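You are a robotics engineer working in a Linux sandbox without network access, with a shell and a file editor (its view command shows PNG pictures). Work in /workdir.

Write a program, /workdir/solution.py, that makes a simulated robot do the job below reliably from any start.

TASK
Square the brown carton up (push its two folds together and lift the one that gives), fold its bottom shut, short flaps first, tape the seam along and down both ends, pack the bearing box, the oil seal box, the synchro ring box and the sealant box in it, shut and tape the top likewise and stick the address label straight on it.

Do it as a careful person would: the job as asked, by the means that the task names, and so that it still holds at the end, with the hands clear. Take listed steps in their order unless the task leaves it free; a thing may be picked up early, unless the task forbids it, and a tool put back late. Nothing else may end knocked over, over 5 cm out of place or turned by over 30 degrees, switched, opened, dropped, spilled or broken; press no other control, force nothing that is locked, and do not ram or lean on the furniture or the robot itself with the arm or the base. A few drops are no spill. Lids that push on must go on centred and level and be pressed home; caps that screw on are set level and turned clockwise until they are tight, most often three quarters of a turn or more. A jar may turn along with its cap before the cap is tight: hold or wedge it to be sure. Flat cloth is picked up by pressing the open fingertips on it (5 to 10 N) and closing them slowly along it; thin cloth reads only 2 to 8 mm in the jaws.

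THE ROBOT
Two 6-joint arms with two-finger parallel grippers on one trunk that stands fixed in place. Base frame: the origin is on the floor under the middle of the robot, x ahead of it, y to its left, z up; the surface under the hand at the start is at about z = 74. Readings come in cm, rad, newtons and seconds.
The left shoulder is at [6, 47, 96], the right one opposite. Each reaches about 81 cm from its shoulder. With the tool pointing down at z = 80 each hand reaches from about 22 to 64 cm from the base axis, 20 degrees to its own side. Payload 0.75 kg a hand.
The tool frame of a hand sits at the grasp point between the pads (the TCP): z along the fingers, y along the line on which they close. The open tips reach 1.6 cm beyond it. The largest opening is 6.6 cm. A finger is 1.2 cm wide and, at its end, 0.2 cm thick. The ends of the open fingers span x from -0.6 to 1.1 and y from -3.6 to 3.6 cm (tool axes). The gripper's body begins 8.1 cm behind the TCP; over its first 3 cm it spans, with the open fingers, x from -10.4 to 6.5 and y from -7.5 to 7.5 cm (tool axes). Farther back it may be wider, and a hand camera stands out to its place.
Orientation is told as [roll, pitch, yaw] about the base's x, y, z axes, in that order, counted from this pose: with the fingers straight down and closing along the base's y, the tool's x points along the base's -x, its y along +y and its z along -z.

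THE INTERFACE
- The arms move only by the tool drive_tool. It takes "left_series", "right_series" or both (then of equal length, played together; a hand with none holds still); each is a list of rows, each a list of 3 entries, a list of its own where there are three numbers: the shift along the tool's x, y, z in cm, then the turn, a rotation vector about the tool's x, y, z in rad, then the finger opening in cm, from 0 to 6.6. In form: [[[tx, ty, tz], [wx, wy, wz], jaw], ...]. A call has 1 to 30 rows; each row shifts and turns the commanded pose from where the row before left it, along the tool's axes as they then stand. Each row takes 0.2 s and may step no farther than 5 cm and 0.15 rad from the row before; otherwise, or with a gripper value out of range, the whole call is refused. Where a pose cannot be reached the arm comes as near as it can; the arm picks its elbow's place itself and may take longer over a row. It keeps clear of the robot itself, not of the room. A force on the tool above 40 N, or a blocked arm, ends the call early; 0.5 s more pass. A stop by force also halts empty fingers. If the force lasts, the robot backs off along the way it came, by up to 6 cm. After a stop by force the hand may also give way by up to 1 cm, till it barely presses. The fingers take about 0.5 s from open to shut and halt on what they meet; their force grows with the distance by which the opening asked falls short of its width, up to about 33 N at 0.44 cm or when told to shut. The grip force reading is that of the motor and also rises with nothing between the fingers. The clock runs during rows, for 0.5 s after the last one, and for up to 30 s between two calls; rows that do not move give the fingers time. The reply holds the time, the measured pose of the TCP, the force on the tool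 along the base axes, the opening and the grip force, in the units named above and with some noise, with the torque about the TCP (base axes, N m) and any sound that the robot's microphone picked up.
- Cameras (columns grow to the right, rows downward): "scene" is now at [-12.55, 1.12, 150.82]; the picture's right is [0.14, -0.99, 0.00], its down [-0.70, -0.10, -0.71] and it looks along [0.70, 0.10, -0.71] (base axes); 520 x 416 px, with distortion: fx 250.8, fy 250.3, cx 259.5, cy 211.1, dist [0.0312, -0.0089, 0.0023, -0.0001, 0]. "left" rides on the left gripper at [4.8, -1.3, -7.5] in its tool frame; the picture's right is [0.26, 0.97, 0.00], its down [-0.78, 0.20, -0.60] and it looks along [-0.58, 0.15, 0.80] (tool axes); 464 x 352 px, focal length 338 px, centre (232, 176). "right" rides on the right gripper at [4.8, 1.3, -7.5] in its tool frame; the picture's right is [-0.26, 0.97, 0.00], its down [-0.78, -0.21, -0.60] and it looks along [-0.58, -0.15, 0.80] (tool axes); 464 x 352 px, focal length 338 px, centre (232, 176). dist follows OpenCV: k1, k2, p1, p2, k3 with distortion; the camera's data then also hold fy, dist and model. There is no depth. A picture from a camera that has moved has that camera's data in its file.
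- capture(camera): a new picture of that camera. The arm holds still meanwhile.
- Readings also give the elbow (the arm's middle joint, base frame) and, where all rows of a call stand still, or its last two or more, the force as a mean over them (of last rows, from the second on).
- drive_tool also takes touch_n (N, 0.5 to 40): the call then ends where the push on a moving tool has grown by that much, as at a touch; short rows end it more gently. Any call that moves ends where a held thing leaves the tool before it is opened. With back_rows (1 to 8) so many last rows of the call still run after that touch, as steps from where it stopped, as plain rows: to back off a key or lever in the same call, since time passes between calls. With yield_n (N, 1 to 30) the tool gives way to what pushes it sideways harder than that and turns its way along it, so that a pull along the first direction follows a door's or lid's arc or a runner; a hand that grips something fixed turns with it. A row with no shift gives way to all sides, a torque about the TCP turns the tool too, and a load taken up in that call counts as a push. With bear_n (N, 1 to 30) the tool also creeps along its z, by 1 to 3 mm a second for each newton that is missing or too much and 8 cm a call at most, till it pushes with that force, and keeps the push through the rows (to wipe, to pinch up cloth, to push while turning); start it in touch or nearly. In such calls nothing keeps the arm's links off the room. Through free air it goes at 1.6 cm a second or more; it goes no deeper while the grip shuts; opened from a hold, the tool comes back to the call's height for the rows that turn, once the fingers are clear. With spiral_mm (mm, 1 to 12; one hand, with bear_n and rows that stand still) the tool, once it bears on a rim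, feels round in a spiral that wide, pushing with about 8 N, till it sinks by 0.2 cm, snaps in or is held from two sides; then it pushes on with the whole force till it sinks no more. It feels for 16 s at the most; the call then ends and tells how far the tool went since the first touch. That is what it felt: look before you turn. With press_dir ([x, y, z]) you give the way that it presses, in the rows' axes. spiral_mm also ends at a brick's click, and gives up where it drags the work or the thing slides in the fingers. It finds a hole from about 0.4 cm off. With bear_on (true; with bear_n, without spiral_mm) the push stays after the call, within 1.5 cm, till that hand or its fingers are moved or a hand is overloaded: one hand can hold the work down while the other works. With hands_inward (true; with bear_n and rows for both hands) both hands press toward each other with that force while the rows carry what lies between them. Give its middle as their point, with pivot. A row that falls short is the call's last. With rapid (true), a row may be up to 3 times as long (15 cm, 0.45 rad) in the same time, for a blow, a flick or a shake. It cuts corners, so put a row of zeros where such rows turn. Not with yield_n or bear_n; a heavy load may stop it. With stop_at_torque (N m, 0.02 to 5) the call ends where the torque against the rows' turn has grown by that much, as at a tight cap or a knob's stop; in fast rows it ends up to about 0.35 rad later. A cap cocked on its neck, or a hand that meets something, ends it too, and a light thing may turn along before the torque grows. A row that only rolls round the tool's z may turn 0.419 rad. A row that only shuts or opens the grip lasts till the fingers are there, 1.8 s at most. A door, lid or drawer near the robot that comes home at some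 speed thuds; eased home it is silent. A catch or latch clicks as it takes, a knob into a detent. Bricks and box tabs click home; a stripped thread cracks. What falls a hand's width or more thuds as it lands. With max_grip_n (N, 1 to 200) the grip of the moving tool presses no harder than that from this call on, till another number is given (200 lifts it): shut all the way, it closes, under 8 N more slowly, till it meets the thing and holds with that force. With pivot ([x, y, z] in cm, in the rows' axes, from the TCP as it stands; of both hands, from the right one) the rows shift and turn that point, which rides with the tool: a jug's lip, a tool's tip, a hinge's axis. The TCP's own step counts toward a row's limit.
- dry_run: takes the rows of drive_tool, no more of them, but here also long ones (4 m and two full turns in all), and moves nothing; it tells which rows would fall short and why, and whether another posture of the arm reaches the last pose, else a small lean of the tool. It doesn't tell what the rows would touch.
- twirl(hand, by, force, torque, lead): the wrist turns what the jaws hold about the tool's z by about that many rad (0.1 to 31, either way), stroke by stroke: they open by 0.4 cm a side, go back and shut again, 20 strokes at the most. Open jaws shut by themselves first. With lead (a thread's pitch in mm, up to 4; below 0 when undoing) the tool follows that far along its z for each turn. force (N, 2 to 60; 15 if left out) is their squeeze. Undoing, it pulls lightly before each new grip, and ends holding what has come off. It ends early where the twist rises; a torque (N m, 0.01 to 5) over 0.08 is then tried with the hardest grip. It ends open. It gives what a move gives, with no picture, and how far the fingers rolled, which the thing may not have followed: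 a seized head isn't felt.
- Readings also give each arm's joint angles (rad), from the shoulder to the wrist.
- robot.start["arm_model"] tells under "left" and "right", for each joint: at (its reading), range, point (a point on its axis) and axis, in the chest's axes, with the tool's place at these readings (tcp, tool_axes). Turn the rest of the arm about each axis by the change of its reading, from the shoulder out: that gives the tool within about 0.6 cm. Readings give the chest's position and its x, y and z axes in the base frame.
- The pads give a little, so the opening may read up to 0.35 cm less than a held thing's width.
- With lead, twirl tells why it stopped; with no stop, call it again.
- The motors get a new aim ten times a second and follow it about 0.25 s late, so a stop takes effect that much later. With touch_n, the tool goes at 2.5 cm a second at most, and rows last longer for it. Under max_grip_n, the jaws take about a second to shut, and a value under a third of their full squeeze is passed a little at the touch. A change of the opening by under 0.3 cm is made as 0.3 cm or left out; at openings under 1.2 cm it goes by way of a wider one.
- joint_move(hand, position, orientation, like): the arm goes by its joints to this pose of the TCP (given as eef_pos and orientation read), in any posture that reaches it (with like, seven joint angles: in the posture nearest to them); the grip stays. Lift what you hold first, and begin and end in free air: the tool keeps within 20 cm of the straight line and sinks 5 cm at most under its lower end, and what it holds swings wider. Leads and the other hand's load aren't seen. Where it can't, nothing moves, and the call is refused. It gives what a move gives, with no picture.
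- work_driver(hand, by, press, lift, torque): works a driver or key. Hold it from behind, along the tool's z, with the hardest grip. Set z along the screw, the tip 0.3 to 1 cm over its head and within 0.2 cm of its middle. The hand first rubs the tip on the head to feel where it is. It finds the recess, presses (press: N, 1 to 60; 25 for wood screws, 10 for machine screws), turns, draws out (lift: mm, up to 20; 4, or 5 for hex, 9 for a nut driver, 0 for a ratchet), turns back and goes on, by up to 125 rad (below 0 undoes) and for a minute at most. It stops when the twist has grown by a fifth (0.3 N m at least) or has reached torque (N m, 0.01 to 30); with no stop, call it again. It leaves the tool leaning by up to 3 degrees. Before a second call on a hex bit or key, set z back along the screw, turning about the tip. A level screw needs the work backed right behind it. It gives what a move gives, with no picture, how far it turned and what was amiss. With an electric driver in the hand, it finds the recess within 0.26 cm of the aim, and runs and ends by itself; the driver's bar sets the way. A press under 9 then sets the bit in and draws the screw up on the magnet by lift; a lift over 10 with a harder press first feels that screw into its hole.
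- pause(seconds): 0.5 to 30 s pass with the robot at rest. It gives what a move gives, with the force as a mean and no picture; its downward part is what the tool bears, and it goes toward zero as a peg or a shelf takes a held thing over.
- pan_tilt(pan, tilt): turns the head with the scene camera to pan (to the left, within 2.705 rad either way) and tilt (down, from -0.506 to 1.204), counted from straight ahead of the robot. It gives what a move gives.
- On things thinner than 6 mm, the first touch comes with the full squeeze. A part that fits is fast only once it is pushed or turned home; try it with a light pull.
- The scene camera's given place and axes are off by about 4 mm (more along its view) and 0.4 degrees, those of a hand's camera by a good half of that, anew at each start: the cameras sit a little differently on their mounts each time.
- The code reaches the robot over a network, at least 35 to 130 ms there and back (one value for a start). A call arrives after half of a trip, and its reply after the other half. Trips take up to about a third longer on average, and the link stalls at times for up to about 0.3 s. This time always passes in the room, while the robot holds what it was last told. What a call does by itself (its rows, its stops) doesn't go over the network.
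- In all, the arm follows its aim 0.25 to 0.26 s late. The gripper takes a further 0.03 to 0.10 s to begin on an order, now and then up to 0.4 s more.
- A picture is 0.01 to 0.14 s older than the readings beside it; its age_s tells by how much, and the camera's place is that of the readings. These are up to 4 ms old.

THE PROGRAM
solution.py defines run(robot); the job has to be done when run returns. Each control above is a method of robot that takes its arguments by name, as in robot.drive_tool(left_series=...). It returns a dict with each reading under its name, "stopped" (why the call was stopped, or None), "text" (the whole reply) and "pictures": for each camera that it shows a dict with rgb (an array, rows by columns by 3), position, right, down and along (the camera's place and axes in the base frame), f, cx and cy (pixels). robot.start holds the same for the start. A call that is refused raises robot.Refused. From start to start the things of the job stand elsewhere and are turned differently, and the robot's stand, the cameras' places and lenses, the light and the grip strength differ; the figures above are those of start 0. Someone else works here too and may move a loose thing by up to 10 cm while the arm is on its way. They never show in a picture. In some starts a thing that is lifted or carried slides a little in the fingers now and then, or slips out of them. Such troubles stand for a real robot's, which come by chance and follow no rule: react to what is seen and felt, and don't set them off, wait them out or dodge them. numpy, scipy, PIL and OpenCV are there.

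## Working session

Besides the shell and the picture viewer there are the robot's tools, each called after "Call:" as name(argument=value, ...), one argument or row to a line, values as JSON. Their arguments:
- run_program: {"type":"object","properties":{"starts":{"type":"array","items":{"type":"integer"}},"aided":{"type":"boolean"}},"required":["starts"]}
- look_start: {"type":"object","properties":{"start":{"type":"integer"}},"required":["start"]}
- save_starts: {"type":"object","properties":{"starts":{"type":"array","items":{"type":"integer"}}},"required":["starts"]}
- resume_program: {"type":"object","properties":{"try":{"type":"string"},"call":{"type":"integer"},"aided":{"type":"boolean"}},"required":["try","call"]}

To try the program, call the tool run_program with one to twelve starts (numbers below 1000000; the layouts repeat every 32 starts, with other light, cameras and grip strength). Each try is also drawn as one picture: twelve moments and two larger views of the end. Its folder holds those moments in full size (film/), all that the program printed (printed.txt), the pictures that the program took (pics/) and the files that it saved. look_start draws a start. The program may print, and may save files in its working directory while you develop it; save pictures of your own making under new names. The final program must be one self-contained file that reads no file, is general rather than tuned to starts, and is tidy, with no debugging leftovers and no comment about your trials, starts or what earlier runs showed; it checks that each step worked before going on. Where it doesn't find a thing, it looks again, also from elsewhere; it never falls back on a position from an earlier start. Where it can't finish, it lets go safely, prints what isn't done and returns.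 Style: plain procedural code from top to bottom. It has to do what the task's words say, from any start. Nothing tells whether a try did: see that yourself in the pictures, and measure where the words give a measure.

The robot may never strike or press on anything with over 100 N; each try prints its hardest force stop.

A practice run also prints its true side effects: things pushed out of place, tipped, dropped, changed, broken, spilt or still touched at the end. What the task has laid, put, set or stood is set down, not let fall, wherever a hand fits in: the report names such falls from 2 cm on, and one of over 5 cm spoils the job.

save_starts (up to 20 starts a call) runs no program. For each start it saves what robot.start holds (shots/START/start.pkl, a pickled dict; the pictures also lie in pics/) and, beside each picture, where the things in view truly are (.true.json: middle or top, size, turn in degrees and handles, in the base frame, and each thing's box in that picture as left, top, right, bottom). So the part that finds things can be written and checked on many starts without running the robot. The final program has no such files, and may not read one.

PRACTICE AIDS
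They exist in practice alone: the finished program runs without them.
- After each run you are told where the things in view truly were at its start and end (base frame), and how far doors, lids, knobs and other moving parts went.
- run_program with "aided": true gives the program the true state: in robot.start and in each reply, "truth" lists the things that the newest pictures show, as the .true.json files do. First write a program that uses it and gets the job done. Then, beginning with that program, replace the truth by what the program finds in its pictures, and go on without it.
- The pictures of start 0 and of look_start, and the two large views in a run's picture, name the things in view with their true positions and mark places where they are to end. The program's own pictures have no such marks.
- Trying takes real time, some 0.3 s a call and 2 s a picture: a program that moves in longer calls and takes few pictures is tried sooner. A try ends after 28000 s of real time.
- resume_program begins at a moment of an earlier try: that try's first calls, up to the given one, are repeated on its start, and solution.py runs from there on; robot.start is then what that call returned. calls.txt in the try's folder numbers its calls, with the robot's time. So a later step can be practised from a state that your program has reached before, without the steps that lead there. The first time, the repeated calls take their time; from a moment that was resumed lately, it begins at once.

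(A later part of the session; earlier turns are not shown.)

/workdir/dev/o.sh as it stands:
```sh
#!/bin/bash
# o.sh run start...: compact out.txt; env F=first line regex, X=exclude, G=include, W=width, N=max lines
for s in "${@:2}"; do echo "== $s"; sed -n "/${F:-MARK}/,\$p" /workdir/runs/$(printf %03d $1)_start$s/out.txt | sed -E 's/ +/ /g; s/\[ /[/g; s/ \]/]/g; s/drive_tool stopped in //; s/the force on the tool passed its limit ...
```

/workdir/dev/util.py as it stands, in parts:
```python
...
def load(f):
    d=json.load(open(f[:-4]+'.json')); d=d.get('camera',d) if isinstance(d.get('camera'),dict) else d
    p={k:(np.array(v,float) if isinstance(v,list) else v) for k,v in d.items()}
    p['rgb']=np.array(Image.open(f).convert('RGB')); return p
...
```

```bash
cd /workdir; F="MARK 3" X="SAW|handle" W=200 N=60 dev/o.sh 91 0 7 | grep -E "==|hold|hover|beside|wall|on |over|top|lean|away|tape|gun|Once|STOP" | head -90
```

```text
== 0
#140 hold c [40.7 -11.7 86.6] yaw -179 th 87 bB-6 fB-2 lB94 rB103 l [47.6 -6.2 100.1] r [43.9 -13.9 89.3]
hold [19.05 -0.63 2.61] 0.35 bias [-0.46 -0.07 -0.6]
#182 hover nom [14.2 -13.6 -2.2] true [15.1 -13.3 -1.7] tz 1.7 2.17 [39.9 -11.2 86.5] yaw 179 up 0/-89 
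#187 beside nom [12.9 -0.2 -5.9] true [13.7 -0 -5.4] tz 3.0 2.17 [39.9 -11.2 86.5] yaw 179 up 0/-89 14,-5 13,-5
#195 wall nom [10.4 -0.1 -4.6] true [12.7 0.3 -4.1] tz 2.9 2.26 [39.9 -10.6 86.6] yaw 179 12,-5 12,-5 11,-5 10,-5 10,-5 9,-5 9,-5+
#198 on nom [9.7 0.2 -1] true [12.8 0.8 -0.5] tz 3.5 2.3 [39.9 -10.6 86.6] yaw 179 8,-3 8,-2+ 8,-1
#202 over nom [10.3 -0.1 2.2] true [11.3 0.1 2.5] tz 2.9 2.17 [39.9 -10.6 86.6] yaw 179 12,1 10,2
#207 top nom [0.9 -0.1 -0.5] true [4.4 0.7 0.9] tz -0.4 2.36 [39.9 -10.8 86.6] yaw 179 up 0/-89 10,1+ 8,1 6,1+ 4,1 1,1+
#219 top nom [-12.8 -0 -0.6] true [-9.6 1.9 0.9] tz -0.8 2.32 [39.9 -9.4 86.6] yaw 179 -2,1+ -4,1 -6,1 -9,1+SNAP -11,1 -12,1 -13,1
#226 lean nom [-12.8 -0.3 -2] true [-12.5 -1.2 -0.3] tz 0.8 2.17 [39.9 -9.4 86.6] yaw 179 -11,2 -14,0 -14,-0 -13,-2
#237 wall nom [-10.1 0.1 -2.2] true [-12.2 -1.6 -3.6] tz 1.3 2.45 [39.9 -9.4 86.6] yaw 179 -12,-2 -12,-2 -11,-2 -10,-2 -10,-2 -9,-2 -9,-2 -8,-2
#240 on nom [-9.4 -0 -5.1] true [-12.1 -1.5 -6.2] tz 1.4 2.48 [39.9 -9.4 86.6] yaw 179 -8,-3 -8,-4 -8,-5
#244 away nom [-16.3 -11.8 -1.1] true [-19.1 -12.7 -1.2] tz 0.7 2.44 [39.9 -9.3 86.6] yaw 179 -7,-5SNAP -16,-2
gun back ([49.7, -45.1, 76.9], 0.0, 0)
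tape seam 0.74 near 0.00
Once more, as the tape does not cover the seam
hold [19.14 -0.62 2.31] 0.33 bias [-0.4 0.03 -0.49]
#284 hover nom [14.3 -13.5 -2.1] true [15 -13.3 -1.5] tz 1.7 2.17 [39.9 -10.9 86.6] yaw 179 
#289 beside nom [12.7 0.2 -5.5] true [13.6 0.5 -5.1] tz 2.6 2.17 [39.9 -10.9 86.6] yaw 179 14,-5 13,-5
#297 wall nom [11.3 -0.5 -4.5] true [12.9 0.2 -4.1] tz 3.1 2.18 [39.9 -10.3 86.6] yaw 179 12,-5 12,-5 11,-5 10,-5 10,-5 9,-5+
#300 on nom [10.2 0.1 -1.2] true [12.7 0.6 -0.9] tz 3.8 2.26 [39.9 -10.3 86.6] yaw 179 8,-3 8,-2+ 8,-1
#304 over nom [10.5 0 2.3] true [11.4 0.9 2.6] tz 3.1 2.17 [39.9 -10.3 86.6] yaw 179 12,1 10,2
#309 top nom [0.8 0.1 -0.5] true [4.8 0.7 1] tz -0.4 2.39 [39.9 -10.3 86.6] yaw 179 10,1+ 8,1 6,1+ 4,1+ 1,1+
#321 top nom [-12.3 -0 -0.7] true [-9.1 2.5 1.1] tz -1.6 2.3 [39.9 -10.1 86.6] yaw 179 -2,1+ -4,1 -6,1 -9,1 -11,1 -12,1SNAP -13,1
#328 lean nom [-12.8 -0.3 -2.3] true [-12.6 -1.8 -0.5] tz 1.0 2.17 [39.9 -10.1 86.6] yaw 179 -11,2 -14,0 -14,-0 -13,-2
#334 wall nom [-12.2 0.4 -2] true [-12.4 -1.7 -0.8] tz 1.2 2.18 [39.9 -10.1 86.6] yaw 179 -12,-2 -12,-2 -11,-2 -10,-2+
#337 on nom [-11.5 -0.1 -5.6] true [-12.5 -2.3 -5] tz 1.7 2.26 [40 -10.1 86.6] yaw 179 -10,-3 -10,-4 -10,-5
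#342 away nom [-16.3 -11.7 -1.5] true [-18.2 -13.7 -1] tz 0.8 2.32 [40 -9.8 86.6] yaw 179 -10,-5 -10,-5SNAP -16,-2
gun back ([49.4, -44.6, 76.9], 2.0, 0)
tape seam 0.74 near 0.67
Once more, as the tape does not cover the seam
hold [19.12 -0.61 2.21] 0.34 bias [-0.06 0.2 0.31]
#382 hover nom [14.4 -13.2 -2.2] true [15.2 -13.1 -1.6] tz 1.6 2.17 [40 -10.9 86.6] yaw 179 
#387 beside nom [12.9 -0.1 -5.6] true [13.9 0.6 -5.2] tz 2.3 2.17 [40 -10.9 86.6] yaw 179 14,-5 13,-5
#394 wall nom [11.2 -0.4 -4.5] true [12.6 0.4 -4.1] tz 3.0 2.18 [40 -10.4 86.6] yaw 179 12,-5 12,-5 11,-5 10,-5 10,-5 9,-5+
#397 on nom [10.3 -0 -1.1] true [12.7 0.5 -0.8] tz 3.6 2.24 [40 -10.4 86.6] yaw 179 8,-3 8,-2+ 8,-1
#401 over nom [10.5 -0.3 2.2] true [11.6 0.3 2.5] tz 3.1 2.17 [40 -10.4 86.6] yaw 179 12,1+ 10,2
#406 top nom [0.8 -0.1 -0.5] true [5 0.5 1] tz -0.4 2.4 [40 -10.3 86.6] yaw 179 10,1 8,1+ 6,1+ 4,1+ 1,1+
#418 top nom [-12.7 -0.1 -0.6] true [-9.2 1.8 0.9] tz -0.8 2.34 [40 -10.2 86.6] yaw 179 -2,1+ -4,1 -6,1 -9,1 -11,1 -12,1 -13,1SNAP
#425 lean nom [-13 -0.2 -2.2] true [-12.5 -0.8 -0.5] tz 0.8 2.17 [40 -10.2 86.6] yaw 179 -11,2 -14,0 -14,-0 -13,-2
#430 wall nom [-12.5 0.2 -2.3] true [-12.5 -1.3 -1.3] tz 1.1 2.18 [40 -10.1 86.6] yaw 179 -12,-2 -12,-2 -11,-2+
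#433 on nom [-12.2 -0.1 -5.1] true [-12.4 -1.6 -4.6] tz 1.2 2.22 [40 -10.1 86.6] yaw 179 -11,-3 -11,-4+ -11,-5+
#438 away nom [-16.5 -11.8 -1.4] true [-17.6 -12.9 -1.2] tz 0.8 2.29 [40 -10 86.6] yaw 179 -10,-5 -10,-5SNAP -16,-2
gun back ([49.2, -44.1, 76.9], 3.0, 0)
tape seam 0.74 near 1.00
== 7
#134 hold c [38.9 -10.7 86.6] yaw -173 th 87 lB88 rB105 l [45 -4.2 99.9] r [42 -12.6 89.3]
#150 STOP row 17 (right hand):  40 N 
hold [19.63 0.1 -0.42] 0.31 bias [-1.48 -0.64 -1.01]
#177 hover nom [14.5 -12.4 -3.2] true [13.1 -12.2 -2.8] tz 1.6 2.18 [39 -10.1 86.6] yaw -177 up 0/-89 
#182 beside nom [14.1 -0.4 -5.5] true [12.9 0.9 -5.3] tz 2.2 2.18 [38.9 -10.1 86.6] yaw -177 14,-5 13,-5
#183 wall nom [13.3 -0.6 -5.7] true [12.8 0.5 -5.4] tz 3.1 2.21 [38.9 -10.1 86.6] yaw -177 12,-5+
#187 on nom [12.2 -0 -1.1] true [12.8 1.3 -0.9] tz 3.7 2.3 [38.9 -9.3 86.6] yaw -176 11,-3+ 11,-2 11,-1+
#191 over nom [10.2 -0.1 2.5] true [9.1 1.4 2.5] tz 3.1 2.16 [38.8 -9.2 86.6] yaw -176 12,1 10,2
#196 top nom [2.3 -0.7 0.9] true [1 0.5 1] tz -0.4 2.16 [38.8 -9.4 86.6] yaw -176 10,1+ 8,1+ 6,1+ 4,1+ 1,1
#206 top nom [-12.4 -0.5 -2.5] true [-14 -1.3 -1.5] tz -2.0 2.16 [38.8 -8.2 86.6] yaw -176 up -0/-89 -2,1 -4,1 -6,1 -9,1 -11,1SNAP
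#213 lean nom [-12.9 -0.1 -2] true [-16.1 -0.1 -2] tz 0.7 2.16 [38.8 -8.2 86.6] yaw -176 up -0/-89 -11,2 -14,0 -14,-0 -13,-2
#225 wall nom [-8.4 0.2 -2.2] true [-12.2 -1.2 -3.2] tz 1.0 2.21 [38.8 -8.1 86.5] yaw -177 up -0/-89 -12,-2 -12,-2 -11,-2 -10,-2 -10,-2 -9,-2 -9,-2 -8,-2 -7,-2 -7,-2
#228 on nom [-7.8 -0 -5.1] true [-12.1 -1.4 -6.1] tz 1.3 2.27 [38.8 -8 86.5] yaw -176 up -0/-89 -7,-3 -7,-4 -7,-5
#235 away nom [-16.6 -11.8 -1.6] true [-20.9 -10.9 -2.3] tz 0.7 2.35 [38.8 -7.3 86.4] yaw -176 up -0/-89 -6,-5 -6,-5 -6,-5 -6,-5 -16,-2
gun back ([40.3, -45.9, 76.9], 27.0, 0)
tape seam 0.59 near 0.00
Once more, as the tape does not cover the seam
hold [19.33 0.15 -0.41] 0.30 bias [-1.17 -0.63 -0.58]
#275 hover nom [14.3 -13.8 -2.5] true [13.2 -13.5 -2.3] tz 1.6 2.18 [39 -9.4 86.6] yaw -176 
#280 beside nom [14 -0.5 -6.1] true [12.8 0.3 -5.9] tz 3.0 2.18 [39 -9.4 86.6] yaw -176 14,-5 13,-5
#281 wall nom [13.6 -0.7 -5] true [12.8 0.1 -4.8] tz 3.3 2.21 [39 -9.4 86.6] yaw -176 12,-5+
#285 on nom [12.4 0.1 -1.2] true [12.7 1 -1.1] tz 3.8 2.27 [38.9 -9.1 86.6] yaw -176 11,-3+ 11,-2 11,-1+
#289 over nom [10.5 -0.3 2.5] true [9.4 0.5 2.5] tz 3.1 2.16 [38.9 -9 86.6] yaw -176 12,1 10,2
#294 top nom [2 -0.6 0.9] true [0.9 -0 1] tz -0.4 2.16 [38.8 -8.8 86.6] yaw -176 10,1+ 8,1 6,1+ 4,1+ 1,1+
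#304 top nom [-12.7 -0.6 -2.2] true [-14.1 -1.4 -1.7] tz -2.0 2.16 [38.8 -7.4 86.4] yaw -176 up -0/-89 -2,1 -4,1 -6,1 -9,1 -11,1SNAP
#311 lean nom [-12.8 -0.2 -2.1] true [-15.7 -0.8 -2.2] tz 0.7 2.16 [38.8 -7.4 86.4] yaw -176 up -0/-89 -11,2 -14,0 -14,-0 -13,-2
#323 wall nom [-8.6 0.3 -2.3] true [-12.1 -1.5 -3.4] tz 1.0 2.24 [38.8 -7.4 86.4] yaw -176 up -0/-88 -12,-2 -12,-2 -11,-2 -10,-2 -10,-2 -9,-2 -9,-2 -8,-2 -7,-2 -7,-2
#326 on nom [-7.8 -0 -5] true [-12.1 -2.4 -6.5] tz 1.2 2.3 [38.8 -7.4 86.4] yaw -176 up -0/-88 -7,-3 -7,-4 -7,-5
#333 away nom [-16.6 -11.9 -1.5] true [-20.4 -11.7 -2.4] tz 0.7 2.35 [38.9 -7.4 86.4] yaw -176 up 0/-88 -6,-5 -6,-5 -6,-5 -6,-5 -16,-2
gun back ([40.2, -46.2, 76.9], 29.0, 0)
tape seam 0.59 near 0.00
Once more, as the tape does not cover the seam
hold [19.49 0.16 -0.43] 0.31 bias [-1.53 -0.81 -1.81]
#373 hover nom [14.4 -13.7 -2.7] true [13.1 -13.4 -2.4] tz 1.7 2.18 [38.9 -9.2 86.6] yaw -176 
#378 beside nom [14 -0.5 -5.5] true [12.9 -0.6 -5.1] tz 3.1 2.18 [38.9 -9.2 86.6] yaw -176 14,-5 13,-5
#379 wall nom [13.3 -0.7 -4.8] true [12.8 -0.6 -4.4] tz 3.3 2.21 [38.9 -9.2 86.6] yaw -176 12,-5+
#383 on nom [12.2 0.1 -1.1] true [12.9 0.1 -0.7] tz 3.7 2.27 [38.9 -8.9 86.6] yaw -176 11,-3+ 11,-2+ 11,-1
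#387 over nom [10.4 -0.2 2.4] true [9.3 -0.2 2.6] tz 3.3 2.16 [38.9 -8.9 86.6] yaw -176 12,1+ 10,2
#392 top nom [1.9 -0.5 0.6] true [0.9 -0.5 1] tz -0.8 2.16 [38.9 -8.4 86.6] yaw -176 10,1 8,1 6,1+ 4,1+ 1,1+
#402 top nom [-12.6 -0.7 -2.9] true [-14 -1.9 -1.7] tz -2.0 2.16 [38.8 -7.2 86.4] yaw -176 up -0/-88 -2,1 -4,1 -6,1 -9,1SNAP -11,1
#409 lean nom [-12.8 -0.1 -1.9] true [-15.5 0.6 -2] tz 0.8 2.16 [38.8 -7.2 86.4] yaw -176 up -0/-88 -11,2 -14,0 -14,-0 -13,-2
#419 wall nom [-9.4 0.5 -2.5] true [-12.3 0.8 -2.9] tz 1.1 2.16 [38.8 -7.2 86.4] yaw -176 up -0/-88 -12,-2 -12,-2 -11,-2 -10,-2 -10,-2 -9,-2 -9,-2 -8,-2+
#422 on nom [-8.9 -0.3 -5.6] true [-12.2 -0.7 -6.3] tz 1.6 2.21 [38.8 -7.2 86.4] yaw -176 up -0/-88 -8,-3 -8,-4 -8,-5
```

```bash
cd /workdir; F="MARK 1" W=190 N=45 dev/o.sh 91 5; F="MARK 2" W=190 N=14 dev/o.sh 91 4; cat /tmp/j2.py; python3 - <<'E'
import json
for s in (4,7):
    T=json.load(open(f'/workdir/shots/{s}/pics/000_scene.true.json')) if False else None
import glob; print(glob.glob('/workdir/shots/4/*'), glob.glob('/workdir/shots/4/*/*'))
E
cat dev/layouts.py | head -30
```

```text
== 5
MARK 1 squaring the carton up call 8 t 5 cpu 3
#9 SAW [38.1 -19.7] yaw -105 0.44 walls 2 | c [37.9 -19.7 74.7] yaw -105 th 2 
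room [(2.0, 0.0, array([0., 0])), (1.9, -3.5, array([0., 0])), (1.9, 3.5, array([0., 0]))]
#14 SAW [38 -19.7] yaw -106 0.41 | c [37.9 -19.6 74.6] yaw -105 th 2 
#25 STOP row 1 (right hand):  45 N 
 touch -0.41 1.16
 touch -0.48 0.8
#30 lift 0.0 span 37.15 c [39.2 -17.3 74.6] yaw -106 th 2 
#31 lift 1.0 span 36.97 c [40.7 -15.2 74.8] yaw -108 th 2 
#32 lift 2.5 span 36.77 c [41.7 -13.8 75.4] yaw -109 up 2/0 th 2 
#33 lift 4.5 span 36.58 c [42.1 -13.1 75.8] yaw -110 up 3/-0 th 2 
#34 lift 7.8 span 36.43 c [42.5 -12.8 77.6] yaw -110 up 9/0 th 2 
shove 12.0
#35 raise 42 c [42.3 -9.6 78.4] yaw -108 up 12/-0 th 2 l [47.4 5.3 75.4] r [37.1 -24 83.1]
#36 raise 55 c [42.2 -8.5 79.8] yaw -107 up 16/-0 th 2 l [45.4 4 76.6] r [37.3 -22.8 86.1]
#37 raise 58 c [41.6 -9.5 74.6] yaw -107 th 2 l [41.4 -3.7 77.5] r [36.1 -26.8 87.9]
#38 raise 64 c [41.6 -9.5 74.6] yaw -107 th 2 l [40.5 -8.6 76.7] r [34.8 -31.5 88.3]
#39 raise 77 c [41.6 -9.5 74.6] yaw -107 th 2 l [40.8 -7.9 76.1] r [35.2 -28.8 89.4]
#40 raise 90 c [41.7 -9.5 74.6] yaw -108 th 2 l [41 -7.3 76] r [36.1 -25.6 89.7]
#41 raise 102 c [41.7 -9.5 74.6] yaw -108 th 2 l [41.5 -6.6 76.1] r [37 -22.7 89.3]
#42 SAW [41.8 -9.4] yaw -108 0.45 walls 2 | c [41.7 -9.5 74.6] yaw -108 th 2 
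Once more, as the carton does not rise
#45 SAW [41.8 -9.4] yaw -108 0.43 walls 2 | c [41.7 -9.5 74.6] yaw -108 th 2 
room [(1.3, 0.0, array([0.5, -5.5])), (1.2, -3.5, array([-3., -6])), (1.2, 3.5, array([-2 , -4.5]))]
REFUSED joint_move it found no way there; nothing moved
REFUSED joint_move it found no way there; nothing moved
Stopped, as the right arm has no way on: it found no way there; nothing moved 
== 4
MARK 2 standing it bottom up call 62 t 77 cpu 10
#63 SAW [45.3 -22.3] yaw -59 0.43 walls 82 | c [45.3 -22.4 81.8] yaw -59 th 82 
skew 0.4 0.15
#67 SAW [45.2 -22.3] yaw -59 0.45 | c [45.3 -22.4 81.8] yaw -59 th 82 
#70 pinch r tip [38.8 -28.7 89.8] miss [0.6 -0.2 0.7] [3 -1 -1] trim [0.1 0.4 0.2] F [-4 -5 10] gap 0.6 q [0.9 0.2 2.7 -2.3 1.2 1.3]
#77 down c [42.6 -9.4 86.6] yaw -169 th 31 fT5 lT-2 r [36.4 -15 96]
#81 SAW [45.5 -12.8] yaw -4 0.20 walls 82 | c [46.2 -17.9 86.6] yaw -157 th 63 
#84 SAW [45.1 -12.5] yaw -6 0.16 walls 87 | c [46.2 -18 86.6] yaw -157 th 63 
#86 SAW [43.7 -13.1] yaw -2 0.16 walls 80 | c [46.2 -17.9 86.6] yaw -157 th 63 
#88 SAW [43.5 -12.4] yaw -4 0.18 walls 74 | c [46.2 -18 86.6] yaw -157 th 63 
Stopped, as the carton is nowhere to be seen 
import pickle,sys,numpy as np
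exec(open('/workdir/dev/vis.py').read())
d=pickle.load(open('/workdir/runs/%s/log.pkl'%sys.argv[1],'rb'))
hands=[{'l':'left','r':'right'}[c] for c in (sys.argv[4] if len(sys.argv)>4 else 'lr')]
for c in d['calls']:
    if int(sys.argv[2])<=c[0]<=int(sys.argv[3]) and 'truth' in c[4]:
        o=c[4]; DBG['truth']={t['name'].replace('brown carton ',''):t for t in o['truth']}
        if 'left_eef_pos' not in o: continue
        state['reply']=o
        s=' '.join('| %s %s lag %s F %s'%(h[0].upper(),tip(h).round(1),(measured(h)[0]-c[2][h][0]).round(1),np.round(o[h+'_contact_force']).astype(int)) for h in hands)
        print(' '.join(('%d %s %s'%(c[0],true_line().replace(' up 0/-90','').replace(' up -0/-90',''),s)).split()).replace('[ ','[').replace(' ]',']'))
['/workdir/shots/4/start.pkl', '/workdir/shots/4/pics'] ['/workdir/shots/4/pics/000_scene.png', '/workdir/shots/4/pics/000_left.json', '/workdir/shots/4/pics/000_left.png', '/workdir/shots/4/pics/000_scene.json', '/workdir/shots/4/pics/000_scene.true.json', '/workdir/shots/4/pics/000_right.true.json', '/workdir/shots/4/pics/000_right.png', '/workdir/shots/4/pics/000_left.true.json', '/workdir/shots/4/pics/000_right.json']
import json,glob,numpy as np
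def things(s):
    T={}
    for f in glob.glob('/workdir/shots/%d/pics/*.true.json'%s):
        for t in json.load(open(f))['things']: T[t['name'].replace('brown carton ','')]=t
    return T
def rect(c,yaw,sx,sy):
    a=np.radians(yaw); u=np.array([np.cos(a),np.sin(a)]); v=np.array([-u[1],u[0]])
    return np.array([c[:2]+i*sx/2*u+j*sy/2*v for i,j in ((-1,-1),(1,-1),(1,1),(-1,1))])

def flatpose(T):
    off={'brown carton':(11,0),'left wall':(7.5,0),'right wall':(29.5,0),'back wall':(26,0),'front bottom flap':(11,-8.85),'back bottom flap':(26,-8.85),'left bottom flap':(7.5,-8.5),'right bottom flap':(29.5,-8.5),'front top flap':(11,8.85),'back top flap':(26,8.85),'left top flap':(7.5,8.5),'right top flap':(29.5,8.5)}
    m=np.array([off[k] for k in off if k in T]); w=np.array([T[k]['centre'][:2] for k in off if k in T])
    z=np.vdot((m-m.mean(0))@[1,1j],(w-w.mean(0))@[1,1j]); a=np.angle(z); A=w.mean(0)@[1,1j]-np.exp(1j*a)*(m.mean(0)@[1,1j])
    return np.array([A.real,A.imag]),a
if __name__=='__main__':
  for s in range(32):
    T=things(s); A,a=flatpose(T); u=np.array([np.cos(a),np.sin(a)])
    b=T.get('order board'); g=T.get('red tape gun')
    print(s,'A',A.round(),'yaw %.0f'%np.degrees(a),'dL %.0f'%np.hypot(*(A-[6,47])),'C',(A+37*u).round(),'B',b and (np.round(b['centre'][:2]),b['yaw']),'G',g and (np.round(g['centre'][:2]),g['yaw']),'lab',np.round(T.get('address label',{}).get('centre',[0,0])[:2]))
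```

```bash
cd /workdir; python3 /tmp/j2.py 091_start5 14 31 | cut -c1-170; python3 /tmp/j2.py 091_start4 70 80 r | cut -c1-170; python3 dev/layouts.py | sed -n '5p;8p' ; grep -n "joint_move\|REFUSED" runs/091_start5/calls.txt | tail -5 | cut -c1-300; head -5 runs/091_start4/out.txt | cut -c1-200; ls runs/091_start4/film | head -20
```

```text
15 c [37.9 -19.6 74.6] yaw -105 up 0/0 th 2 | L [43.2 0. 76.6] lag [-0.2 0.4 -0.4] F [1 -1 2] | R [33.3 -36.7 80.5] lag [-0.1 -0.1 -0.1] F [2 0 3]
16 c [37.9 -19.6 74.6] yaw -105 up 0/0 th 2 | L [43. -0.1 74.9] lag [-0.5 0.6 -0.9] F [-10 9 4] | R [33.3 -36.7 80.5] lag [-0.1 -0.1 -0.1] F [1 -1 1]
17 c [37.9 -19.6 74.6] yaw -105 up 0/0 th 2 | L [43.3 -0.4 74.6] lag [-0.4 0.5 -1.] F [-7 6 3] | R [33.3 -36.7 80.5] lag [-0.1 -0.1 -0.1] F [1 0 2]
18 c [37.9 -19.6 74.6] yaw -105 up 0/0 th 2 | L [43.4 -0.5 74.3] lag [-0.4 0.4 -0.8] F [-7 8 3] | R [33.2 -36.7 80.5] lag [-0.1 -0.1 -0.1] F [1 1 2]
19 c [37.9 -19.6 74.6] yaw -105 up 0/0 th 2 | L [43.4 -0.5 74.2] lag [-0.3 0.4 -0.4] F [-5 7 9] | R [33.3 -36.7 80.5] lag [-0.1 -0.1 -0.2] F [2 -1 2]
20 c [37.9 -19.6 74.6] yaw -105 up 0/0 th 2 | L [43.4 -0.5 74.2] lag [-0.3 0.4 -0.4] F [-8 9 9] | R [33.3 -36.7 77.8] lag [-0.1 -0.1 0.] F [2 0 4]
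21 c [37.9 -19.6 74.6] yaw -105 up 0/0 th 2 | L [43.4 -0.5 74.2] lag [-0.3 0.4 -0.4] F [-9 10 10] | R [33.2 -36.6 76.1] lag [-0.2 -0.1 -0.1] F [-1 0 4]
22 c [37.9 -19.6 74.6] yaw -105 up 0/0 th 2 | L [43.4 -0.5 74.2] lag [-0.3 0.4 -0.4] F [-8 8 10] | R [33.4 -36.6 75.5] lag [-0.2 -0.1 -0.1] F [-1 -1 3]
23 c [37.9 -19.6 74.6] yaw -105 up 0/0 th 2 | L [43.4 -0.5 74.2] lag [-0.3 0.4 -0.4] F [-9 9 10] | R [33.4 -36.6 75.1] lag [-0.2 -0. -0.1] F [0 -1 4]
24 c [37.9 -19.6 74.6] yaw -105 up 0/0 th 2 | L [43.5 -0.5 74.2] lag [-0.3 0.4 -0.4] F [-7 8 9] | R [33.5 -36.6 74.9] lag [-0.1 -0. 0.2] F [-7 -5 26]
25 c [37.9 -19.6 74.6] yaw -105 up 0/0 th 2 | L [43.4 -0.5 74.2] lag [-0.3 0.4 -0.4] F [-4 3 1] | R [33.5 -36.7 74.9] lag [-0.1 -0.1 0.8] F [-1 0 4]
26 c [37.9 -19.6 74.6] yaw -105 up 0/0 th 2 | L [43.8 -0.9 75.] lag [0.1 -0. 0.4] F [-12 12 2] | R [33.5 -36.6 74.9] lag [0. 0. 0.] F [-2 0 5]
27 c [37.9 -19.6 74.6] yaw -105 up 0/0 th 2 | L [43.8 -1.1 74.6] lag [0.1 0.1 -0.1] F [7 -7 -1] | R [33.5 -36.6 74.9] lag [0. 0. 0.] F [-3 -1 4]
28 c [38.1 -18.9 74.6] yaw -105 up 0/-0 th 2 | L [43.9 -1.1 74.6] lag [0.2 0.2 -0.1] F [6 -5 0] | R [33.9 -34.8 76.1] lag [-0.1 -0.5 0.] F [-5 -4 2]
29 c [38.1 -18.9 74.6] yaw -105 up 0/-0 th 2 | L [44. -1. 74.6] lag [0.3 0.2 -0.1] F [-3 4 1] | R [33.8 -34.7 75.7] lag [-0.2 -0.4 -0.1] F [-7 -5 5]
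30 c [39.2 -17.3 74.6] yaw -106 up 0/-0 th 2 | L [45.4 0.2 74.7] lag [1.7 1.4 -0.] F [1 5 3] | R [34.6 -32.8 75.7] lag [-0.2 -1.5 -0.1] F [-8 -14 7]
31 c [40.7 -15.2 74.8] yaw -108 up 0/-0 th 2 | L [47.4 2. 74.7] lag [3.7 3.2 0.] F [4 11 4] | R [35.4 -30.4 76.1] lag [-0.3 -2.4 -0.7] F [-11 -17 3]
70 c [45.6 -22.4 81.8] yaw -60 up -0/0 th 80 bB-4 | R [38.8 -28.7 89.8] lag [0.4 -0.4 0.6] F [-4 -5 12]
71 c [38.3 -17.3 86.8] yaw -130 up -0/-89 th 85 bB-2 | R [43.7 -23.8 96.3] lag [-0.2 0.2 -1.2] F [13 10 4]
72 c [41.4 -14.3 86.9] yaw -168 up -1/-89 th 82 bB2 | R [41. -22.1 96.5] lag [1.8 -3.8 -1.] F [-10 -23 -2]
73 c [41.9 -12.6 86.8] yaw -165 up -0/-89 th 65 bB6 fT2 | R [39.9 -19.9 96.3] lag [2.2 -4.3 -1.] F [-10 -24 0]
74 c [42.8 -9.5 86.8] yaw -169 up 0/-88 th 34 bB-2 fT3 | R [36.9 -15.2 96.4] lag [-0.1 -0.6 -0.4] F [-3 -4 9]
75 c [42.7 -9.4 86.7] yaw -169 up -0/-88 th 32 bB-2 fT3 | R [36.6 -15. 96.3] lag [-0.4 -0.4 -0.] F [1 -1 15]
76 c [42.6 -9.4 86.7] yaw -169 up -0/-89 th 31 fT4 lT-2 | R [36.5 -15. 96.1] lag [-0.6 -0.4 0.3] F [-2 -4 18]
77 c [42.6 -9.4 86.6] yaw -169 th 31 fT5 lT-2 | R [36.4 -15. 96.] lag [-0.6 -0.4 0.7] F [-4 -7 22]
78 c [39.8 -9.1 86.7] yaw -144 up 0/-89 th 34 bB2 | R [37.3 -15. 94.9] lag [0.2 -0.4 -0.4] F [2 -1 3]
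79 c [42.6 -12.7 87.7] yaw -152 up 0/-77 th 54 | R [37.4 -14.9 101.8] lag [0.3 -0.3 -0.5] F [-10 -9 -5]
80 c [46.2 -17.9 86.6] yaw -157 th 63 | R [30.8 -49.9 106.2] lag [-7.6 -35.3 3.9] F [5 -1 4]
4 A [37. -1.] yaw -65 dL 57 C [ 53. -35.] B (array([44., 25.]), 21.0) G None lab [64.  9.]
7 A [33.  5.] yaw -91 dL 50 C [ 33. -32.] B (array([40., 23.]), 175.0) G None lab [59.  9.]
1:1 1.8 s joint_move
2:2 4.0 s joint_move
10:10 10.8 s joint_move
12:12 14.2 s joint_move
46:46 57.3 s joint_move
MARK 0 finding the things call 0 t 0 cpu 1
#5 SAW [ 44.8 -18. ] yaw -65 share 0.44 | no truth
gun [ 49.47 -46.65  76.9 ] label [63.61  8.77 81.5 ] board [44.36 24.72 74.  ] 21.0
MARK 1 squaring the carton up call 8 t 5 cpu 3
#9 SAW [ 44.8 -18. ] yaw -65 share 0.44 walls 2 | no truth
00_0s.png
01_5s.png
02_7s.png
03_19s.png
04_27s.png
05_45s.png
06_62s.png
07_76s.png
08_84s.png
09_100s.png
10_111s.png
11_121s.png
```

```bash
cd /workdir; for r in 087 089 090 091; do for d in runs/${r}_start*; do echo -n "$d: "; grep -E "lift [0-9.]+ span" $d/out.txt | awk '{printf "%s:%s ", $3,$5}'; echo; done; done; for s in 0 7 2; do n=$(grep -E "lift 0.0" runs/091_start$s/out.txt | head -1 | sed 's/#//; s/ .*//'); python3 /tmp/j2.py 091_start$s $((n-1)) $((n+2)) l | cut -c1-130; done
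```

```text
runs/087_start0: 0.0:36.40 1.0:36.20 2.5:36.05 4.5:35.76 7.8:34.79 
runs/087_start1: 0.0:37.10 1.0:37.01 2.5:36.92 4.5:36.68 7.8:35.73 
runs/087_start12: 0.0:36.38 1.0:36.39 2.5:36.41 4.5:36.33 7.8:35.58 
runs/087_start15: 0.0:36.87 1.0:36.71 2.5:36.67 4.5:36.52 7.8:35.81 
runs/087_start20: 0.0:36.84 1.0:36.78 2.5:36.66 4.5:36.55 7.8:35.93 
runs/087_start3: 0.0:37.34 1.0:37.26 2.5:37.14 4.5:36.88 7.8:36.02 
runs/089_start0: 0.0:36.38 1.0:36.22 2.5:36.08 4.5:35.75 7.8:34.81 
runs/089_start1: 0.0:37.10 1.0:36.96 2.5:36.91 4.5:36.61 7.8:35.65 
runs/089_start12: 0.0:36.40 1.0:36.45 2.5:36.44 4.5:36.37 7.8:35.67 
runs/089_start15: 0.0:36.88 1.0:36.76 2.5:36.70 4.5:36.55 7.8:35.80 
runs/089_start20: 0.0:36.92 1.0:36.86 2.5:36.74 4.5:36.48 7.8:35.91 0.0:36.93 1.0:36.87 2.5:36.69 4.5:36.50 7.8:35.91 
runs/089_start3: 0.0:37.32 1.0:37.28 2.5:37.16 4.5:36.87 7.8:36.02 
runs/090_start0: 0.0:36.36 1.0:36.21 2.5:36.07 4.5:35.75 7.8:34.80 
runs/090_start1: 0.0:37.10 1.0:36.99 2.5:36.93 4.5:36.67 7.8:35.77 
runs/090_start2: 0.0:34.10 0.0:36.52 1.0:36.41 2.5:36.36 4.5:36.19 7.8:35.46 
runs/090_start4: 0.0:37.20 1.0:37.16 2.5:37.04 4.5:36.74 7.8:35.78 
runs/090_start5: 0.0:37.73 1.0:37.54 2.5:37.36 4.5:37.18 7.8:36.42 
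runs/091_start0: 0.0:36.43 1.0:36.20 2.5:36.09 4.5:35.76 7.8:34.81 
runs/091_start1: 0.0:37.07 1.0:36.94 2.5:36.85 4.5:36.54 7.8:35.54 
runs/091_start2: 0.0:34.25 0.0:36.53 1.0:36.41 2.5:36.35 4.5:36.19 7.8:35.42 
runs/091_start4: 0.0:37.24 1.0:37.17 2.5:37.05 4.5:36.70 7.8:35.79 
runs/091_start5: 0.0:37.15 1.0:36.97 2.5:36.77 4.5:36.58 7.8:36.43 
runs/091_start7: 0.0:36.79 1.0:36.73 2.5:36.70 4.5:36.51 7.8:35.74 
39 c [40.1 -13.7 74.6] yaw -67 up 0/0 th 2 | L [29.2 2.5 74.6] lag [-0.2 0.4 -0.] F [-7 12 17]
40 c [39.9 -12.7 74.7] yaw -68 up -0/0 th 2 | L [29.4 2.5 74.6] lag [-0. 0.4 -0.] F [-4 10 14]
41 c [40. -12.5 75.1] yaw -68 up 0/-0 th 5 | L [29.4 2.5 74.6] lag [0. 0.4 -0.] F [-5 11 15]
42 c [39.9 -12.5 75.8] yaw -68 up 0/0 th 11 | L [29.4 2.5 74.6] lag [0. 0.4 -0.] F [-5 11 16]
36 c [36.5 -12.1 74.6] yaw -91 up 0/0 th 2 | L [36.4 7.2 74.3] lag [-0.4 0.6 -0.] F [-11 14 16]
37 c [36.9 -11. 74.7] yaw -90 up -0/-0 th 2 | L [36.6 7.2 74.3] lag [-0.2 0.6 -0.] F [-9 12 17]
38 c [37.8 -10.1 74.9] yaw -91 up -0/-0 th 4 | L [37.7 8.2 74.3] lag [0.9 1.6 -0.] F [-7 16 19]
39 c [37.8 -9.8 75.1] yaw -91 up -0/-0 th 5 | L [38. 8.4 74.3] lag [1.2 1.8 -0.] F [-7 18 20]
27 c [45.9 -17.2 74.6] yaw -92 up 0/0 th 2 | L [47.2 1.9 74.5] lag [-0.1 0.4 -0.2] F [-10 10 10]
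28 c [46. -16.3 74.6] yaw -92 up 0/0 th 2 | L [47.3 1.8 74.5] lag [-0.1 0.4 -0.2] F [-8 8 9]
29 c [46. -16.4 74.6] yaw -92 up 0/0 th 2 | L [47.3 1.8 74.5] lag [-0. 0.4 -0.2] F [-8 9 10]
```

View /workdir/runs/091_start4/film/09_100s.png

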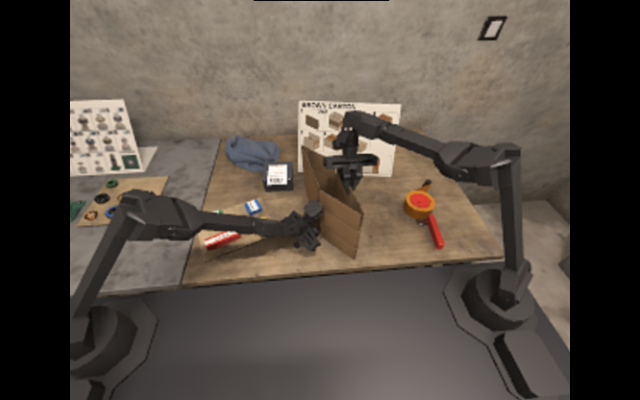

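```bash
cd /workdir; python3 /tmp/j2.py 091_start4 48 64 l | cut -c1-130; F="raise 102" W=150 N=14 dev/o.sh 91 4; sed -n '1,/MARK 1/p' runs/091_start7/out.txt | grep gun;  grep "gun back" runs/091_start7/out.txt; python3 -c "
import pickle
d=pickle.load(open('/workdir/runs/091_start7/log.pkl','rb'))
for c in d['calls']:
    for t in c[4].get('truth',[]):
        if t['name']=='red tape gun': print(c[0],t['centre'],t['yaw']); raise SystemExit
"
```

```text
48 c [44.1 -21.8 82.1] yaw -63 up -5/0 th 70 | L [34.5 -10.3 76.3] lag [-0.8 1.4 -2.] F [-10 21 4]
49 c [43.4 -20.6 82.4] yaw -62 up -4/0 th 80 | L [34.5 -10.5 75.9] lag [-0.6 0.7 -2.8] F [3 -3 -6]
50 c [42.9 -19.1 82.6] yaw -62 up -4/-0 th 92 | L [34.6 -10.4 75.8] lag [0.2 -0.5 -1.] F [6 -7 -11]
51 c [42.5 -18.4 82.8] yaw -62 up -5/0 th 99 | L [34.5 -10.1 76.1] lag [0.4 -1. -1.3] F [2 -2 -9]
52 c [42.6 -18.4 82.8] yaw -62 up -5/-0 th 99 | L [34.5 -10.1 76.1] lag [0.8 -1.8 -1.7] F [0 0 -8]
53 c [42.6 -18.2 81.8] yaw -62 up 0/0 th 95 | L [34.5 -9.8 76.4] lag [0.5 -0.9 -0.4] F [-4 3 2]
55 c [42.3 -16.9 81.6] yaw -60 up 0/0 th 107 | L [34.5 -9.8 76.4] lag [0. -0. 0.] F [-3 3 2]
56 c [42.3 -16.9 81.5] yaw -60 up -0/-0 th 108 | L [33.8 -8.4 76.4] lag [10.7 -19.8 -24.] F [7 -7 -8]
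57 c [42.2 -16.6 80.5] yaw -59 up -2/0 th 133 | L [33.7 -8.2 76.3] lag [-0.1 0.1 -0.2] F [3 -2 -8]
58 c [42.4 -16.6 80.4] yaw -60 up -3/0 th 135 | L [33.8 -8.1 76.2] lag [0. 0.3 -0.2] F [3 -2 -9]
59 c [42.5 -16.5 80.3] yaw -60 up -2/-0 th 135 | L [33.9 -7.9 76.] lag [0.1 0.5 -0.4] F [1 -1 -11]
60 c [44.1 -20.6 81.8] yaw -59 up 0/1 th 98 | L [33.4 -8.2 76.2] lag [-0.4 0.2 -0.2] F [-1 -2 -5]
61 c [45.3 -22.4 81.8] yaw -59 up 0/-0 th 82 | L [33.4 -8.2 76.2] lag [-0.4 0.2 -0.2] F [0 -1 -5]
64 c [45.3 -22.4 81.8] yaw -59 up 0/-0 th 82 | L [33.5 -8.3 76.3] lag [-0.3 0.1 -0.1] F [0 -2 -4]
== 4
#53 raise 102 c [42.6 -18.2 81.8] yaw -62 th 95 l [34.5 -9.8 76.4] r [43.1 -27.1 90]
#54 SAW [43.4 -19.4] yaw -62 0.36 walls 104 | c [42.6 -18.2 81.8] yaw -62 th 95 
#55 pressed c [42.3 -16.9 81.6] yaw -60 th 107 l [34.5 -9.8 76.4] r [42.3 -24.6 89.1]
#56 OUT OF REACH ["left hand out of reach, approached as far as the arm can: row 2 (row 2: the arm can't take that pose from this posture; short by 0.
#58 over 133 c [42.4 -16.6 80.4] yaw -60 up -3/0 th 135 r [41.1 -21.8 86.2]
#59 over 136 c [42.5 -16.5 80.3] yaw -60 up -2/-0 th 135 r [41.2 -21.7 86.2]
#61 free c [45.3 -22.4 81.8] yaw -59 th 82 
#62 SAW [45.3 -22.3] yaw -59 0.43 walls 82 | c [45.3 -22.4 81.8] yaw -59 th 82 
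MARK 2 standing it bottom up call 62 t 77 cpu 10
#63 SAW [45.3 -22.3] yaw -59 0.43 walls 82 | c [45.3 -22.4 81.8] yaw -59 th 82 
skew 0.4 0.15
#67 SAW [45.2 -22.3] yaw -59 0.45 | c [45.3 -22.4 81.8] yaw -59 th 82 
#70 pinch r tip [38.8 -28.7 89.8] miss [0.6 -0.2 0.7] [3 -1 -1] trim [0.1 0.4 0.2] F [-4 -5 10] gap 0.6 q [0.9 0.2 2.7 -2.3 1.2 1.3]
#77 down c [42.6 -9.4 86.6] yaw -169 th 31 fT5 lT-2 r [36.4 -15 96]
gun [ 46.55 -42.59  76.9 ] label [58.79  9.51 81.5 ] board [40.02 23.32 74.  ] -5.0
gun back ([40.3, -45.9, 76.9], 27.0, 0)
gun back ([40.2, -46.2, 76.9], 29.0, 0)
gun back ([40.3, -46.1, 76.9], 30.0, 0)
gun back ([40.1, -46.3, 76.9], 32.0, 0)
2 [40.3, -45.5, 76.9] 24.0
```

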